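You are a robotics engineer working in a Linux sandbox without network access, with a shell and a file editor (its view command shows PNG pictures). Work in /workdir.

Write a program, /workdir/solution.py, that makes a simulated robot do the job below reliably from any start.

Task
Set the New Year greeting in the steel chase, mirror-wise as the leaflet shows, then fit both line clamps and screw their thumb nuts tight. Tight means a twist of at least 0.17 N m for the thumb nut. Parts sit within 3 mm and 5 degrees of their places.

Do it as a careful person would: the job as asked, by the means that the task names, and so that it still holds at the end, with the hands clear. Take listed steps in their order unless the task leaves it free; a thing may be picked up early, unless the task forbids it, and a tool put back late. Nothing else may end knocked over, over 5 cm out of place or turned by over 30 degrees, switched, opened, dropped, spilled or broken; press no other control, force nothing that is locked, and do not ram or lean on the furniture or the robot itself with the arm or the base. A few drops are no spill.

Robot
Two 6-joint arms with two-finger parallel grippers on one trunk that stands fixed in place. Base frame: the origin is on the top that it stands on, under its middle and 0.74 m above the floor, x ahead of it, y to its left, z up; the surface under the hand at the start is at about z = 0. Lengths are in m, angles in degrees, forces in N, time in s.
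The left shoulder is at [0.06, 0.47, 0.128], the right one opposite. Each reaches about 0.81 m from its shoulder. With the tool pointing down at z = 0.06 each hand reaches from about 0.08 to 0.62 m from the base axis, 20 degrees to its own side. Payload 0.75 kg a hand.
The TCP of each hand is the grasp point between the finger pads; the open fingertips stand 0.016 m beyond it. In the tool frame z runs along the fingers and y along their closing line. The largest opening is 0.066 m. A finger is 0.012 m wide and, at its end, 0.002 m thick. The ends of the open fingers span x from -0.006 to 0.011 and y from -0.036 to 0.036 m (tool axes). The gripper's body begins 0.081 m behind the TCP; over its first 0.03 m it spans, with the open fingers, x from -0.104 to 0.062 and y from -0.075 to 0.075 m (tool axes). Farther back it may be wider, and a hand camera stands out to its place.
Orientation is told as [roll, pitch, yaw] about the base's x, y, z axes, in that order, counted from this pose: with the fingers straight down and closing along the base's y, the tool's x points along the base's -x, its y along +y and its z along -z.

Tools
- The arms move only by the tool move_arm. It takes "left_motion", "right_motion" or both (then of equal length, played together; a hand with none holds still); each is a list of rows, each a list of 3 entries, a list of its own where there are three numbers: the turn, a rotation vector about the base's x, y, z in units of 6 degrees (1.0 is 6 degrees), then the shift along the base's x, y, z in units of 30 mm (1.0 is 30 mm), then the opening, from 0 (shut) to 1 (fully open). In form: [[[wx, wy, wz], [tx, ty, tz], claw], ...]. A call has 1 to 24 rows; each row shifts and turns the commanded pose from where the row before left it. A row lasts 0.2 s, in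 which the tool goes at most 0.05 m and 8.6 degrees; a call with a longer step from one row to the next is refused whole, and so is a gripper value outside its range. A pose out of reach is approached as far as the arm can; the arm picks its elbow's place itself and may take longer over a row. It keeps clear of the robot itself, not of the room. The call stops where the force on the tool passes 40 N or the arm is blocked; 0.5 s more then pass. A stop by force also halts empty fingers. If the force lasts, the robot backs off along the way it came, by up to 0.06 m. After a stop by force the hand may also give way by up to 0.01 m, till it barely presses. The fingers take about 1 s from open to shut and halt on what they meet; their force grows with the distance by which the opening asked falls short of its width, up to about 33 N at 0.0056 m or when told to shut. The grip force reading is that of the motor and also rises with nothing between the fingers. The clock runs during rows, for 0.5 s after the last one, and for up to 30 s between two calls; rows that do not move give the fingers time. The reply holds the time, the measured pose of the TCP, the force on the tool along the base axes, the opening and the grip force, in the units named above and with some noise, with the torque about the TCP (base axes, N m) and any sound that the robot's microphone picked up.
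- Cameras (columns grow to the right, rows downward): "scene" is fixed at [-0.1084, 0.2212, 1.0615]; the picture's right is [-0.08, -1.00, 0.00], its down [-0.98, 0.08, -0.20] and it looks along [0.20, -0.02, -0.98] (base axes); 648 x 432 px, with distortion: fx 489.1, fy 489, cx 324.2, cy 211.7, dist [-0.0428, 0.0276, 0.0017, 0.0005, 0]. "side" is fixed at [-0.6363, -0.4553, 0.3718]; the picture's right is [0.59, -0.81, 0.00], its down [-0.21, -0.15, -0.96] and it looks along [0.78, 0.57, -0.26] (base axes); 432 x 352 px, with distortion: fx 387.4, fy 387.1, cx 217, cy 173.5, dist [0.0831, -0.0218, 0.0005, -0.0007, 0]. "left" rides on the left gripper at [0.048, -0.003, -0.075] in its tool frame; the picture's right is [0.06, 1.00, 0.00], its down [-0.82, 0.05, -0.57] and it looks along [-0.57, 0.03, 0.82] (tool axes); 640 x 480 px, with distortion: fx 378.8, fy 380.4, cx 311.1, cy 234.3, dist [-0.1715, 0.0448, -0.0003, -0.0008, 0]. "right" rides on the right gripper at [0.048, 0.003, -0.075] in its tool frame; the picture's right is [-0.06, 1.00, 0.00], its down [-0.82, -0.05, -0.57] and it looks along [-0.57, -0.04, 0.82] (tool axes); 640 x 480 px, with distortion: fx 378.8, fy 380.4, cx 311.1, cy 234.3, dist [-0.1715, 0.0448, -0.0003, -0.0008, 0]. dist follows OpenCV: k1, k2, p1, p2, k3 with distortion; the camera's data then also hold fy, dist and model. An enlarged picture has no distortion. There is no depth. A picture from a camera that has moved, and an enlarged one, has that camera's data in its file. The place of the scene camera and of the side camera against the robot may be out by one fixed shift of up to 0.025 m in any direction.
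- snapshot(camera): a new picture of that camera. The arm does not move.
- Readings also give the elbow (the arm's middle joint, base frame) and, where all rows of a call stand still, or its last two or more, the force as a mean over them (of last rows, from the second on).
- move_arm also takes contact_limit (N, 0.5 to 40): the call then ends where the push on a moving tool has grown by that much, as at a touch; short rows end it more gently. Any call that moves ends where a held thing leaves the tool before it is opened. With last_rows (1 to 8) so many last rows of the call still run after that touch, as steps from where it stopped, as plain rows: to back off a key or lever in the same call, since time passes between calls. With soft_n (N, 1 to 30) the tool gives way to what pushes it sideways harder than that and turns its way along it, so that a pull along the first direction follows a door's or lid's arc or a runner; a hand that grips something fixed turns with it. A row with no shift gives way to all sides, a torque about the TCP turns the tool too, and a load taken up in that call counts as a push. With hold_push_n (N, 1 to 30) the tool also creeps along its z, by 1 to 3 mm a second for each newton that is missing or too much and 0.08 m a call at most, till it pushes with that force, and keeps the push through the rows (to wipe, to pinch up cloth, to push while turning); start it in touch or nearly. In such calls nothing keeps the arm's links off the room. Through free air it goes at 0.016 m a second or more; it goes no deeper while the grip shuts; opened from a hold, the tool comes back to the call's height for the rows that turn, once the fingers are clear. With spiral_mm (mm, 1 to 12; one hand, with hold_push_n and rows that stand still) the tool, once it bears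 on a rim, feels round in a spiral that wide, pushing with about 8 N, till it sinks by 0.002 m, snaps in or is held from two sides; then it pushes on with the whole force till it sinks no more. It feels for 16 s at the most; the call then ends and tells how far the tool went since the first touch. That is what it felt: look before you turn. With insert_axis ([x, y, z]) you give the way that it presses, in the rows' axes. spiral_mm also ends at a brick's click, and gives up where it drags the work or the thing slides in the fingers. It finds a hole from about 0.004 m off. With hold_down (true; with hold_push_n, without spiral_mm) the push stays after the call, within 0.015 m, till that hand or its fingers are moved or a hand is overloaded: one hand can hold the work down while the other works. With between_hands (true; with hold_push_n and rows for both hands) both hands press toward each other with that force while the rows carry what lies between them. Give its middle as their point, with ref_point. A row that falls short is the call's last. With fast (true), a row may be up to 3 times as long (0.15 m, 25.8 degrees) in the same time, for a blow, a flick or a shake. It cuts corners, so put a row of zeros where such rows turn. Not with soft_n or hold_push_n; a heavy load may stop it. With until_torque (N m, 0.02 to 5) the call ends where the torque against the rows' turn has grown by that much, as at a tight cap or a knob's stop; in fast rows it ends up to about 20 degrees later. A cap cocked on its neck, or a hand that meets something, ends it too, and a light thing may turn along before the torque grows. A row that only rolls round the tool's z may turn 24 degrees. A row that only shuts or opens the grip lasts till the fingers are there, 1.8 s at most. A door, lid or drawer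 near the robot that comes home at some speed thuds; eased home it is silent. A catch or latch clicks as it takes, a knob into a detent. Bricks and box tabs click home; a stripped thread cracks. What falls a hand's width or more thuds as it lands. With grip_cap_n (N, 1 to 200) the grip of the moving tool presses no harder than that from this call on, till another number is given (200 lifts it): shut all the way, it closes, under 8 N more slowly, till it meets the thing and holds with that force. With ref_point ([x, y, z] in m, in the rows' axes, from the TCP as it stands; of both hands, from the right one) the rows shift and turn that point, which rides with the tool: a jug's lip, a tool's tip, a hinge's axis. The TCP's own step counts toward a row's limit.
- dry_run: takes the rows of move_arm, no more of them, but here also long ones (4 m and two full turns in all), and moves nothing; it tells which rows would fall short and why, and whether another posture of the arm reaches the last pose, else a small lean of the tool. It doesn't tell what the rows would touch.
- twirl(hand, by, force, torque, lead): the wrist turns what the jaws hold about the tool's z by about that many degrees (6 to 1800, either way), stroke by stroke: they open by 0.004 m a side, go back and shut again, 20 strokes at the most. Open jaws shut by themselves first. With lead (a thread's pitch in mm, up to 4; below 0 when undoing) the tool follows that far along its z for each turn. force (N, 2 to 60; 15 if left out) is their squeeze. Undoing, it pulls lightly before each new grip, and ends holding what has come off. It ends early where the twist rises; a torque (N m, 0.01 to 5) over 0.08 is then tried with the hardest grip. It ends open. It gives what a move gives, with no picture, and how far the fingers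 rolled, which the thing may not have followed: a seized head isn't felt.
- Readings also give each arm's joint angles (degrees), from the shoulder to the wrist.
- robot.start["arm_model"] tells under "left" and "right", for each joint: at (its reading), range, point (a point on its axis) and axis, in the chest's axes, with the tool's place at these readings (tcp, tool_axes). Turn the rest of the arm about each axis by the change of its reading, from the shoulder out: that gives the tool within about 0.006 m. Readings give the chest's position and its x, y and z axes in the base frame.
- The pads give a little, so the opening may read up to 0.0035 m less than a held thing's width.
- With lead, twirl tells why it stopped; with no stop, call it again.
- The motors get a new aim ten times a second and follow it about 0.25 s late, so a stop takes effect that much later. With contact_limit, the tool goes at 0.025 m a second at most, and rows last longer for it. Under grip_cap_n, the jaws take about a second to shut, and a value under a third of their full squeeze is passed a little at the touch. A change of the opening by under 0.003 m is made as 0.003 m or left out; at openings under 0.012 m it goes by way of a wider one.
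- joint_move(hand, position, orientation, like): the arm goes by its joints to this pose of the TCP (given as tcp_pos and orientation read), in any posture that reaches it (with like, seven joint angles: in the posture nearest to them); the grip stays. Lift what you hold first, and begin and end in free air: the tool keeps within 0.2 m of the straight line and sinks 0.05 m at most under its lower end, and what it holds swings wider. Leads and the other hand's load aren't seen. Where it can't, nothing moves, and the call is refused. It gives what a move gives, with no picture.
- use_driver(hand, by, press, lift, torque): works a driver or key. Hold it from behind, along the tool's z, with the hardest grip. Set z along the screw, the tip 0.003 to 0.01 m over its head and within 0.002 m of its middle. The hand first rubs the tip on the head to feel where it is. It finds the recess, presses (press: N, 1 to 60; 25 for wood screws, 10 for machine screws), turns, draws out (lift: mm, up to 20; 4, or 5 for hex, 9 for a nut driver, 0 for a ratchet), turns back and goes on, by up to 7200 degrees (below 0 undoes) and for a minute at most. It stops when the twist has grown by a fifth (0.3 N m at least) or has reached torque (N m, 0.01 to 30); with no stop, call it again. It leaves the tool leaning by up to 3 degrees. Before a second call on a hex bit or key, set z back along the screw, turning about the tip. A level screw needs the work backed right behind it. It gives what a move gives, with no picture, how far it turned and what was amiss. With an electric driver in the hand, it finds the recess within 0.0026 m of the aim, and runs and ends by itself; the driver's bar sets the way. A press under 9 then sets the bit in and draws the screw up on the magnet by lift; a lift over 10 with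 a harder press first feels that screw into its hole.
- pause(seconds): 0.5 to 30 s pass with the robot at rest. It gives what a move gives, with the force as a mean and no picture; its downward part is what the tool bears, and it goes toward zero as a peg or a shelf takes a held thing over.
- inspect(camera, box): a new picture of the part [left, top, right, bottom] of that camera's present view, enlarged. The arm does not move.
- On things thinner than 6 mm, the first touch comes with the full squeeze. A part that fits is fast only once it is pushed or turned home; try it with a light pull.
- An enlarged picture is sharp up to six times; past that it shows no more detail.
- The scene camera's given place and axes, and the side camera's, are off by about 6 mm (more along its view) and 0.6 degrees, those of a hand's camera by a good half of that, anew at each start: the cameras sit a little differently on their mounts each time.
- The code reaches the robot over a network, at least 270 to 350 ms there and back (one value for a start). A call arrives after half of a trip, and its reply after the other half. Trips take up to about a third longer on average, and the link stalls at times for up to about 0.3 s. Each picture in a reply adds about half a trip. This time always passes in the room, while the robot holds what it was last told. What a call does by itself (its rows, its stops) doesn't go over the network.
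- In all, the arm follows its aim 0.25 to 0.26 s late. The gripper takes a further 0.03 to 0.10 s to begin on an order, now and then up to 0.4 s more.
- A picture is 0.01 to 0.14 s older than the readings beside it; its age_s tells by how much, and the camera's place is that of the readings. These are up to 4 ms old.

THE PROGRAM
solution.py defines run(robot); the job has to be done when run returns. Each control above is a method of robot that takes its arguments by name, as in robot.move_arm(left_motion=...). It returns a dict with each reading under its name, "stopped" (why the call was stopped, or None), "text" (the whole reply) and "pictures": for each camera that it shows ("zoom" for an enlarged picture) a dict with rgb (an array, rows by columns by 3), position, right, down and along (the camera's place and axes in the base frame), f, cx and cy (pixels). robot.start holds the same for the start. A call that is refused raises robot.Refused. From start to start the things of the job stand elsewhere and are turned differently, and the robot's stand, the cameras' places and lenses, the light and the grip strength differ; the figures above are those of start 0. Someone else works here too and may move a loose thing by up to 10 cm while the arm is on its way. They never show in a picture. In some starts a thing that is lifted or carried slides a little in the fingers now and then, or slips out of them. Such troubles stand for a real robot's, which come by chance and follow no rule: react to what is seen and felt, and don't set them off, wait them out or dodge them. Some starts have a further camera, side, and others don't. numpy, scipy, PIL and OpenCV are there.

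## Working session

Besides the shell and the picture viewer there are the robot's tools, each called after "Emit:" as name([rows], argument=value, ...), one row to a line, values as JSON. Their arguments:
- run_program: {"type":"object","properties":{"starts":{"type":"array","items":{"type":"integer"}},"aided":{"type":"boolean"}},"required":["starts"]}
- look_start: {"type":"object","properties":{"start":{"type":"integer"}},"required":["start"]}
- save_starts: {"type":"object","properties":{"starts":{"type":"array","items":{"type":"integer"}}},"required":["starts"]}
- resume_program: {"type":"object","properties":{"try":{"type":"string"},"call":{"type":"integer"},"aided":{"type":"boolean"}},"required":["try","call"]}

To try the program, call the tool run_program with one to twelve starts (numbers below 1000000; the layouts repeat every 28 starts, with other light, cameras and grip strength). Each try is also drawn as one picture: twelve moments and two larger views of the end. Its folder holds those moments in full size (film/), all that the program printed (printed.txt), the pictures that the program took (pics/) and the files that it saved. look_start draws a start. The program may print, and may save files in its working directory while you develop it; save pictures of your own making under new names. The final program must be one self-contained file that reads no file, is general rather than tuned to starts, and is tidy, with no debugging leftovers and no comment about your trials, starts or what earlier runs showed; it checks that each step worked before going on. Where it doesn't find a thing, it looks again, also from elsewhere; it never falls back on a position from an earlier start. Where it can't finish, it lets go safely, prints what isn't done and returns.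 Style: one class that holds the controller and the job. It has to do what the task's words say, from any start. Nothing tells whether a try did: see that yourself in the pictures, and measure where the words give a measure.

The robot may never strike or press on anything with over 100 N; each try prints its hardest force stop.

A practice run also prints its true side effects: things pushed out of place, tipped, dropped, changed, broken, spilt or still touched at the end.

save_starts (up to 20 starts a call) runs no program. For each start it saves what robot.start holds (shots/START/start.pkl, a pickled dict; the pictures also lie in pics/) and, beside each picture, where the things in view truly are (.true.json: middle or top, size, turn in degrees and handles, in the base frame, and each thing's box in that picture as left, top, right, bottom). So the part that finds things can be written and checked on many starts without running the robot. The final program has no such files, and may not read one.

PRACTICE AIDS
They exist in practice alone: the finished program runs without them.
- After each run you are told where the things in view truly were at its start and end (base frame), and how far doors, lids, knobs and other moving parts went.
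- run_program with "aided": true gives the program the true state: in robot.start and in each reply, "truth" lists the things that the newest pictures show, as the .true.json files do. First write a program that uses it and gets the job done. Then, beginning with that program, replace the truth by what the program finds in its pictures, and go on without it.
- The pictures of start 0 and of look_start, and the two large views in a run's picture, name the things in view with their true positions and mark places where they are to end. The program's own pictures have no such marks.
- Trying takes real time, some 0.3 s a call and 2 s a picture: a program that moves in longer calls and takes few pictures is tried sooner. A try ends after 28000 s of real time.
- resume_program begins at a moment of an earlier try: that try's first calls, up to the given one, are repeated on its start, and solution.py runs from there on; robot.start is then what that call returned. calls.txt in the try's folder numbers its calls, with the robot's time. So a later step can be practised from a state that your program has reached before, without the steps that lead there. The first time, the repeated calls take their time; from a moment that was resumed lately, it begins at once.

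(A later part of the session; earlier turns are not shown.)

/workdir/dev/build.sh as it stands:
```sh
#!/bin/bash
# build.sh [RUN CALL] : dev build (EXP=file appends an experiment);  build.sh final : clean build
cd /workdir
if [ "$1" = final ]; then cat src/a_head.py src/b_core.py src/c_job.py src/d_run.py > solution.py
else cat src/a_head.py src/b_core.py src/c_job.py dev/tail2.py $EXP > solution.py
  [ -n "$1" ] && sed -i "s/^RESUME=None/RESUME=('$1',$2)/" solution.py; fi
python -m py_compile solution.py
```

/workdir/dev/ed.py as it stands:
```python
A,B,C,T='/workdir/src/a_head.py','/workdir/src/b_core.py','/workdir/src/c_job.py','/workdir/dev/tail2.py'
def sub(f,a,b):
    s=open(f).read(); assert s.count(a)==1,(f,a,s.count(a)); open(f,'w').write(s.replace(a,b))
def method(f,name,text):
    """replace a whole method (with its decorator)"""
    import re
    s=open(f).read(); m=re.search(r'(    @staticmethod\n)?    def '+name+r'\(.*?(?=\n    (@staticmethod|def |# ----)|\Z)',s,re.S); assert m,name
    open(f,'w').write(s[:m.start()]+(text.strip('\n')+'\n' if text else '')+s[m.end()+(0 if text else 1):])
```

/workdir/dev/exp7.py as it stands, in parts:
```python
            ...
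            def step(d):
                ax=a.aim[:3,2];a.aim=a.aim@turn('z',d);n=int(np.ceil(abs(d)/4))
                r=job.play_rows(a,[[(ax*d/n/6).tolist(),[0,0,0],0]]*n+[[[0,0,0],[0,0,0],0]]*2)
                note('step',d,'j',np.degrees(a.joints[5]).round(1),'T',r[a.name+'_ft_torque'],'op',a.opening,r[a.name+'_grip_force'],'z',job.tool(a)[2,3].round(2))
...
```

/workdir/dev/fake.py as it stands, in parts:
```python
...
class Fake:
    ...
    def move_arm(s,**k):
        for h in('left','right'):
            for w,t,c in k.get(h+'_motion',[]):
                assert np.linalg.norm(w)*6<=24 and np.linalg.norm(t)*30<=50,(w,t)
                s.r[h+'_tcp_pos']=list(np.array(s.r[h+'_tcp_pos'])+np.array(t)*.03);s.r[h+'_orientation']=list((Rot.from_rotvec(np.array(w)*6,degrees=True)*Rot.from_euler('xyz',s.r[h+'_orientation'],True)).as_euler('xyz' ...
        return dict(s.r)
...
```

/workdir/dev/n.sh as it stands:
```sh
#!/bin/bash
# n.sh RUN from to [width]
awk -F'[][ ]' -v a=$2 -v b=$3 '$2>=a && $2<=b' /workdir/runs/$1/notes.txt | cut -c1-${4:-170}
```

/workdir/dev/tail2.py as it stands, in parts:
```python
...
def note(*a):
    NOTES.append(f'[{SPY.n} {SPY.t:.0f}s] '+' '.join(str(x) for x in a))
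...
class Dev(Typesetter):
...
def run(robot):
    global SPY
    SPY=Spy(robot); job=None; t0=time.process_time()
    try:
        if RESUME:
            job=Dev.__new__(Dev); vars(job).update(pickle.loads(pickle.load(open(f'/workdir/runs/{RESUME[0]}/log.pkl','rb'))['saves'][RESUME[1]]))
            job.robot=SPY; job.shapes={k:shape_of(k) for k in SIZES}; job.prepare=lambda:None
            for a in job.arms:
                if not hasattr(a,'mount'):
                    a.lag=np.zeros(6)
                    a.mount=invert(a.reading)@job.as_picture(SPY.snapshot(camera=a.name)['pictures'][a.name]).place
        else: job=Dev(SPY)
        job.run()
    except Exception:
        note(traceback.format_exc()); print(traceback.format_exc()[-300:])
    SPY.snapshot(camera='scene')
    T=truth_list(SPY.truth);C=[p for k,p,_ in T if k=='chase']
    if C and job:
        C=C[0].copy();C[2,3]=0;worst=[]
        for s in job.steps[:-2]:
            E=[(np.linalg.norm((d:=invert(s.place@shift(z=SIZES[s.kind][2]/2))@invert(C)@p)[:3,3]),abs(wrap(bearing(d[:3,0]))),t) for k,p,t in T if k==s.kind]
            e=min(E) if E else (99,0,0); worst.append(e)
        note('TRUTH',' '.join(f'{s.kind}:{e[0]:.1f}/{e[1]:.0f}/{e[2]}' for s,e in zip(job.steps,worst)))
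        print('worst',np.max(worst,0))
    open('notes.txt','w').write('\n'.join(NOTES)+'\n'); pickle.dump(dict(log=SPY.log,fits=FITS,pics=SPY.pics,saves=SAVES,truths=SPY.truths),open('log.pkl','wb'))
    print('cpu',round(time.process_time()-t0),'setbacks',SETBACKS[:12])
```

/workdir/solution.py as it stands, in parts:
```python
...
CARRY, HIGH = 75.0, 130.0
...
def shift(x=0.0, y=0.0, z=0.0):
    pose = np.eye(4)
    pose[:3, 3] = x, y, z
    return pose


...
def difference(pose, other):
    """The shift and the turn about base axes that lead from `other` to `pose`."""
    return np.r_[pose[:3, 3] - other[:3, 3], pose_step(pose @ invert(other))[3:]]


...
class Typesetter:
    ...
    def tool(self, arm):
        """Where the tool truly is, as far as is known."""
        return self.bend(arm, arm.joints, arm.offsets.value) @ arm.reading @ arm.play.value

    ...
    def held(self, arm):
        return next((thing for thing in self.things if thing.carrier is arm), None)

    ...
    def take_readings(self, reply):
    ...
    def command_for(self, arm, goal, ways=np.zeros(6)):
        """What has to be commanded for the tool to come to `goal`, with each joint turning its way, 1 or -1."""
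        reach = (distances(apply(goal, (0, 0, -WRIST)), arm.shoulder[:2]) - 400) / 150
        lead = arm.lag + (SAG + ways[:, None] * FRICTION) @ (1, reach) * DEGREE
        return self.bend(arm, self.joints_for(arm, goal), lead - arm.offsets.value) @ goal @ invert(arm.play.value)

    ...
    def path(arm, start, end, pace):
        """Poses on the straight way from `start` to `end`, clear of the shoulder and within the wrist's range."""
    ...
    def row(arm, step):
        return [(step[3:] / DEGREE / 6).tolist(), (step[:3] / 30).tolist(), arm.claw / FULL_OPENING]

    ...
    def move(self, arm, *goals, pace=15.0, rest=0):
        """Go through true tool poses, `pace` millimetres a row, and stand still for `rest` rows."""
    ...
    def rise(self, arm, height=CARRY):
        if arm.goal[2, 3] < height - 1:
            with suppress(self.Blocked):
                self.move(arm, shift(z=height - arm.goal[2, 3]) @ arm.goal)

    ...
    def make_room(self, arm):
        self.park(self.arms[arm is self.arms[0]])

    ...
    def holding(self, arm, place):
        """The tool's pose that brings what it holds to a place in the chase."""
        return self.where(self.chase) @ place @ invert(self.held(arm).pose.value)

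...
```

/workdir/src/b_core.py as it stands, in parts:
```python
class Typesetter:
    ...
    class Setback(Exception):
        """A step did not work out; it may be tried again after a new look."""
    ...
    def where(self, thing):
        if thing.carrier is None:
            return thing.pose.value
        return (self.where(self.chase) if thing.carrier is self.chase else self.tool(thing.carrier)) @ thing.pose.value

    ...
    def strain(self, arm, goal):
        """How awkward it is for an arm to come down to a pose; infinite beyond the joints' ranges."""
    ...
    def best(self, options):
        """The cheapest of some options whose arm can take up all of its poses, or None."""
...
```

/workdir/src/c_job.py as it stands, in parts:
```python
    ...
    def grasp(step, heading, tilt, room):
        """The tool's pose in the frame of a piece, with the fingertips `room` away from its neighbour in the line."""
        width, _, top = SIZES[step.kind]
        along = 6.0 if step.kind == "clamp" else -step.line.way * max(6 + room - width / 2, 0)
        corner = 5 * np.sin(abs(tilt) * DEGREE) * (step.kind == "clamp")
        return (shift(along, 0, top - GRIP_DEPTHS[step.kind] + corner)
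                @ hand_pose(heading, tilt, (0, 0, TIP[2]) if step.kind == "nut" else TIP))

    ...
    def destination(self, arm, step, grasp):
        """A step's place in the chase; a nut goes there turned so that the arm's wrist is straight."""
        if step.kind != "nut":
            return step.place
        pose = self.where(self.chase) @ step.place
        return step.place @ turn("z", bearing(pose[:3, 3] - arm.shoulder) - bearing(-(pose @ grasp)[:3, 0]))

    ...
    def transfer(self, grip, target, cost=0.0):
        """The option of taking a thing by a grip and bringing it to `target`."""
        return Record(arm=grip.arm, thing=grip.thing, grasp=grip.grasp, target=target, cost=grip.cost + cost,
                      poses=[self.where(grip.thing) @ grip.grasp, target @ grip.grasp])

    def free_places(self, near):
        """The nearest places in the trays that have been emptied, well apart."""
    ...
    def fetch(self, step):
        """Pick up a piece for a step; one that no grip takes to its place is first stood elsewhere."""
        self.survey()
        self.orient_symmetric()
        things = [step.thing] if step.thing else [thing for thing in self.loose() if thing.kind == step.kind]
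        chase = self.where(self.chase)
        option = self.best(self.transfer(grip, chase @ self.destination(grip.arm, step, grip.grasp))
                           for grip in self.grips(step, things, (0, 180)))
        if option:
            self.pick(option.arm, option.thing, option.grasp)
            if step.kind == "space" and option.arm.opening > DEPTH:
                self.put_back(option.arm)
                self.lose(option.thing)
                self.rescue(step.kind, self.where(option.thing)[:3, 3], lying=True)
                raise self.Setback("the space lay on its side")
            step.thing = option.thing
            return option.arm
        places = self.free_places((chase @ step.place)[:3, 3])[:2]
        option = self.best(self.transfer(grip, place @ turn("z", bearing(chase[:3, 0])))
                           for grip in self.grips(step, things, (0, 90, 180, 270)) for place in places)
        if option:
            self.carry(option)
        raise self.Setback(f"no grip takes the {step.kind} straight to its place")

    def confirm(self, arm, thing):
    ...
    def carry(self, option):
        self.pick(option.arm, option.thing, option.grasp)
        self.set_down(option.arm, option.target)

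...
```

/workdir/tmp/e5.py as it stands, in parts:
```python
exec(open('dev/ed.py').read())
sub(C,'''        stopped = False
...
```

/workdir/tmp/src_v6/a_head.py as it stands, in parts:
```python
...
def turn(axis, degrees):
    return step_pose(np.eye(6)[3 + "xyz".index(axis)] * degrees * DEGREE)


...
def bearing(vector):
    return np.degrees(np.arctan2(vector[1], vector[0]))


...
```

```bash
cd /workdir; cat > tmp/e.py <<'E'
exec(open('dev/ed.py').read())
sub(C,'''        places = self.free_places((chase @ step.place)[:3, 3])[:2]
        option = self.best(self.transfer(grip, place @ turn("z", bearing(chase[:3, 0])))
                           for grip in self.grips(step, things, (0, 90, 180, 270)) for place in places)
        if option:
            self.carry(option)
        raise self.Setback(f"no grip takes the {step.kind} straight to its place")
''','''        self.restage(step, things)
        raise self.Setback(f"no grip takes the {step.kind} straight to its place")

    def restage(self, step, things):
        """Stand one of these things on an emptied place, turned as the chase is, from where it is easy to take on."""
        chase, options = self.where(self.chase), []
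        grips = list(self.grips(step, things, (0, 90, 180, 270)))
        grasps = [self.grasp(step, heading, tilt, 2) for heading in (0, 180) for tilt in (0, 24, -24)]
        for near in (chase @ step.place, self.where(things[0])):
            for place in self.free_places(near[:3, 3])[:3]:
                place = place @ turn("z", bearing(chase[:3, 0]))
                onward = min(self.strain(arm, place @ grasp)
                             + self.strain(arm, chase @ self.destination(arm, step, grasp) @ grasp)
                             for arm in self.arms for grasp in grasps)
                options += [self.transfer(grip, place, min(onward, 6)) for grip in grips]
        option = self.best(options)
        if option:
            self.carry(option)
''')
E
python tmp/e.py; dev/build.sh 037_start1018 428; python -c "
import pickle;print(list(pickle.load(open('runs/037_start1018/log.pkl','rb'))['saves'])[-4:])"; grep -E "SETBACK" runs/037_start10{12,14,17,18,20}/notes.txt | head -12 | cut -c1-140;  dev/n.sh 037_start1018 225 262 170 | grep -v "track chase  OK" | head -40
```

```text
[334, 357, 371, 428]
runs/037_start1012/notes.txt:[117 159s] SETBACK the A is not where it was
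runs/037_start1012/notes.txt:[240 324s] SETBACK the right arm does not get there
runs/037_start1014/notes.txt:[249 338s] SETBACK the star slipped out
runs/037_start1014/notes.txt:[313 418s] SETBACK the 2 is not where it was
runs/037_start1017/notes.txt:[601 801s] SETBACK the nut slipped out
runs/037_start1017/notes.txt:[769 1002s] SETBACK the right arm does not get there
runs/037_start1018/notes.txt:[236 340s] SETBACK the space does not sit in its place
runs/037_start1018/notes.txt:[371 524s] SETBACK the 2 slipped out
runs/037_start1018/notes.txt:[427 621s] SETBACK no grip takes the 2 straight to its place
runs/037_start1018/notes.txt:[428 624s] SETBACK no grip takes the 2 straight to its place
runs/037_start1018/notes.txt:[428 624s] SETBACK no grip takes the 2 straight to its place
runs/037_start1018/notes.txt:[428 624s] SETBACK no grip takes the 2 straight to its place
[227 329s]    track space held OK sh 0.97 vis 0.48 like 1.00 surp 1.1 [-1.5  0.  -2.3 -0.1 -0.9 -0.1]
[229 331s]    track space held OK sh 0.77 vis 0.48 like 1.00 surp 0.9 [-1.2  0.  -1.6 -0.  -0.6 -0. ]
[230 333s]   above [-49.8  20.4  19.1  -0.1  -0.1  -0.2] err [-0.4 -0.5 -0.9] F [-15.5   5.7  -1.4] op 17.0
[231 334s]   sunk/1 [-50.   20.9  10.8  -0.    0.2   0.3] err [-0.5 -0.   0.3] F [-2.8  0.3  4. ] op 17.0
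[233 337s]   release [-44.8  20.6   8.8   0.2   0.6  -0.1] err [-2.5 -0.5  0.8] F [-18.9   5.9  -2.3] op 17.0
[236 340s]    track space  OK sh 0.85 vis 0.61 like 1.00 surp 1.3 [ 1.5 -0.2  3.8  0.  -0.   0.3]
[236 340s] SETBACK the space does not sit in its place
[236 340s]   PLACED space [-1.1 -0.1  0.1  0.  -0.   0.2] chase [127.    7.  -79.9]
[237 342s] STEP 6 space
[241 349s]  plan left space cost 1.2 head -0 tilt 0 [139.1  58.1]
[244 354s]    spot [139.6  55.5] 16 Y:0.84@143,41,8/-80 space:0.41@140,55,8/100
[244 354s]    track space  OK sh 0.98 vis 1.00 like 1.00 surp 0.6 [ 1.   0.1 -2.1  0.  -0.  -0. ]
[246 357s]    track space  OK sh 0.97 vis 1.00 like 1.00 surp 2.0 [-0.6  0.4  0.7 -0.  -0.   0. ]
[247 359s]   arrive [ 0.5 -0.3 -0.5] calls 1
[248 359s]    track space  OK sh 0.90 vis 0.94 like 1.00 surp 1.5 [-0.5 -0.3  1.3  0.   0.  -0. ]
[249 361s]   picked [-0.5  0.  -1.5] op 17.0 N 20.2
[253 365s]    track space held OK sh 0.86 vis 0.50 like 1.00 surp 0.4 [ 0.1  0.  -0.7  0.1  0.  -0. ]
[255 367s]    track space held OK sh 0.85 vis 0.50 like 1.00 surp 0.2 [-0.2 -0.   0.4  0.  -0.1 -0. ]
[256 369s]   above [-49.1  21.6  19.9  -0.1  -0.    0.1] err [ 0.3  0.6 -0.1] F [ 2.1 -0.7  3.7] op 17.0
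[257 371s]   sunk/1 [-49.3  21.   10.1   0.3  -0.1  -0.2] err [ 0.  -0.1 -0.4] F [ 2.4 -0.   4.3] op 17.0
[259 373s]   release [-44.2  20.9   8.    0.2  -0.1  -0.2] err [-1.  -0.2  0. ] F [-11.2  -0.3   0.8] op 17.0
[262 376s]    track space  OK sh 0.97 vis 0.67 like 1.00 surp 0.7 [ 1.2 -0.1 -2.   0.   0.   0.1]
[262 376s]   PLACED space [ 0.5 -0.2 -0.   0.   0.   0.1] chase [127.2   7.1 -79.9]
[262 376s] STEP 7 star
```

Emit:
resume_program(try="037_start1018", call=428, aided=true)

```text
start 1018: the program ran to its end; ended at 1267 s after 459 calls; force stops 0; side effects: none; picture: runs/038_start1018/film.png
truly, at the start (base frame, m): steel type chase middle [0.129, 0.009, 0.015], turned -80.0 degrees; blank spacer middle [0.2, -0.188, 0.017], turned -103.0 degrees; letter h type middle [0.185, 0.326, 0.019], turned -90.0 degrees; letter a type middle [0.085, 0.274, 0.019], turned -90.0 degrees; letter p type middle [0.151, -0.177, 0.019], turned -103.0 degrees; letter p type middle [0.035, 0.326, 0.019], turned -90.0 degrees; letter y type middle [0.135, 0.222, 0.019], turned -90.0 degrees; blank spacer middle [0.035, 0.222, 0.017], turned -90.0 degrees; line clamp middle [0.185, 0.251, 0.013], turned -90.0 degrees; star type middle [0.139, -0.227, 0.019], turned -103.0 degrees; figure two type middle [0.188, -0.239, 0.019], turned -103.0 degrees; figure nought type middle [0.078, -0.267, 0.019], turned -103.0 degrees; figure two type middle [0.035, 0.274, 0.019], turned -90.0 degrees; figure seven type middle [0.102, -0.165, 0.019], turned -103.0 degrees; star type middle [0.085, 0.326, 0.019], turned -90.0 degrees; line clamp middle [0.242, -0.227, 0.013], turned -103.0 degrees
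truly, at the end (base frame, m): steel type chase middle [0.129, 0.009, 0.015], turned -80.0 degrees; blank spacer middle [0.142, 0.056, 0.018], turned -80.0 degrees; letter h type middle [0.156, -0.019, 0.02], turned -80.0 degrees; letter a type middle [0.152, -0.002, 0.02], turned -80.0 degrees; letter p type middle [0.15, 0.013, 0.02], turned -80.0 degrees; letter p type middle [0.148, 0.028, 0.02], turned -80.0 degrees; letter y type middle [0.145, 0.043, 0.02], turned -81.0 degrees; blank spacer middle [0.158, -0.033, 0.018], turned -80.0 degrees; line clamp middle [0.138, 0.086, 0.014], turned 100.0 degrees; star type middle [0.102, 0.045, 0.02], turned -80.0 degrees; figure two type middle [0.107, 0.014, 0.02], turned -80.0 degrees; figure nought type middle [0.109, 0.0, 0.02], turned -80.0 degrees; figure two type middle [0.112, -0.013, 0.02], turned -80.0 degrees; figure seven type middle [0.105, 0.027, 0.02], turned -80.0 degrees; star type middle [0.115, -0.031, 0.02], turned -80.0 degrees; line clamp middle [0.121, -0.067, 0.014], turned -80.0 degrees
The greeting is set, both clamps are fitted and both nuts are tight.
worst [1.5 1.  0. ]
cpu 23 setbacks ['446:no grip takes the 2 straight to its place', '473:the star is not where it was']
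```

```bash
cd /workdir; cat dev/exp15.py; for f in runs/029_*/notes.txt runs/03[3478]_*/notes.txt; do awk -v f=$f '/picked/{p=$1} /held thing left/{r=$7; c=$1} /slipped out/{print f, "picked", p, "at", $1, "row", r, $5}' $f; done | cut -c6-
```

```text
# forced drops inside the job: the first carry of chosen steps ends in a drop
LIMIT=25
_approach=Dev.approach
DROPPED=set()
def approach(self,arm,place,clear):
    rng=np.random.default_rng(int(abs(self.robot.start['left_tcp_pos'][0])*1e4)+self.done*7+int(abs(self.robot.start['pictures']['scene']['f'])*10))
    if self.done in CHOSEN and self.done not in DROPPED:
        DROPPED.add(self.done);self.make_room(arm);self.rise(arm)
        goal=self.holding(arm,place);goal=shift(z=CARRY-goal[2,3])@goal
        P=self.path(arm,arm.aim,self.command_for(arm,goal),28)
        rows=[self.row(arm,difference(b,a)) for a,b in zip(P,P[1:])][:24]
        k=int(rng.uniform(.75 if self.done==6 else .1,.99)*len(rows))
        for r in rows[k:]: r[2]=.5
        self.take_readings(self.robot.move_arm(**{arm.name+'_motion':rows}))
        arm.goal=self.tool(arm);arm.aim=P[len(rows)];note('DROP',self.held(arm).kind,k,len(rows))
        self.grip(arm,0)
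    _approach(self,arm,place,clear)
Dev.approach=approach
CHOSEN={0,2,5,7,13}
_carry_out=Dev.carry_out
def carry_out(self):
    if self.done>=STOP_AT: raise RuntimeError('enough')
    _carry_out(self)
Dev.carry_out=carry_out
STOP_AT=99;CHOSEN={0,6,7,13,15}
029_start21/notes.txt picked [128 at [129 row 3 A
029_start21/notes.txt picked [382 at [384 row 5 star
033_start16/notes.txt picked [310 at [312 row 6 2
033_start19/notes.txt picked [130 at [132 row 1 A
033_start19/notes.txt picked [350 at [351 row 3 0
033_start22/notes.txt picked [282 at [284 row 7 7
033_start24/notes.txt picked [149 at [150 row 3 P
033_start40/notes.txt picked [250 at [252 row 6 star
033_start56/notes.txt picked [415 at [416 row 4 clamp
034_start1006/notes.txt picked [326 at [327 row 3 0
034_start1006/notes.txt picked [341 at [342 row 3 0
034_start1006/notes.txt picked [491 at [501 row 3 nut
034_start1007/notes.txt picked [172 at [174 row 10 P
034_start1008/notes.txt picked [84 at [86 row 5 space
034_start1011/notes.txt picked [309 at [311 row 10 star
037_start1014/notes.txt picked [248 at [249 row 3 star
037_start1017/notes.txt picked [600 at [601 row 4 nut
037_start1018/notes.txt picked [369 at [371 row 1 2
```

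```bash
cd /workdir; cat > dev/exp17.py <<'E'
# forced drops at the lift or early in the carry, for a random choice of steps; nuts are only started
LIMIT=40
_approach=Dev.approach
DROPPED=set()
def approach(self,arm,place,clear):
    seed=int(abs(self.robot.start['pictures']['scene']['f'])*1000)%100000
    chosen=set(np.random.default_rng(seed).permutation(17)[:8].tolist())
    rng=np.random.default_rng(seed+self.done*7+1)
    if self.done in chosen and self.done not in DROPPED:
        DROPPED.add(self.done);self.make_room(arm)
        if rng.uniform()<.3:
            self.move(arm,shift(z=rng.uniform(20,50))@arm.goal);self.grip(arm,33);note('DROP',self.held(arm).kind,'lift')
        else:
            self.rise(arm)
            goal=self.holding(arm,place);goal=shift(z=CARRY-goal[2,3])@goal
            P=self.path(arm,arm.aim,self.command_for(arm,goal),28)
            rows=[self.row(arm,difference(b,a)) for a,b in zip(P,P[1:])][:24]
            k=min(int(rng.uniform(0,10)),len(rows)-1);rows=rows[:k+3]
            for r in rows[k:]: r[2]=.5
            self.take_readings(self.robot.move_arm(**{arm.name+'_motion':rows}))
            arm.goal=self.tool(arm);arm.aim=P[len(rows)];note('DROP',self.held(arm).kind,k,len(P))
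        self.grip(arm,0)
    _approach(self,arm,place,clear)
Dev.approach=approach
Dev.screw_nut=lambda self,nut:None
E
EXP=dev/exp17.py dev/build.sh; sed -i "s/print('cpu',round(time.process_time()-t0),'setbacks',SETBACKS\[:12\])/print('cpu',round(time.process_time()-t0),'setbacks',len(SETBACKS),[s for s in SETBACKS if 'slipped' not in s][:8])/" dev/tail2.py; EXP=dev/exp17.py dev/build.sh; tail -32 solution.py | head -5
```

```text
        for s in job.steps[:-2]:
            E=[(np.linalg.norm((d:=invert(s.place@shift(z=SIZES[s.kind][2]/2))@invert(C)@p)[:3,3]),abs(wrap(bearing(d[:3,0]))),t) for k,p,t in T if k==s.kind]
            e=min(E) if E else (99,0,0); worst.append(e)
        note('TRUTH',' '.join(f'{s.kind}:{e[0]:.1f}/{e[1]:.0f}/{e[2]}' for s,e in zip(job.steps,worst)))
        print('worst',np.max(worst,0))
```

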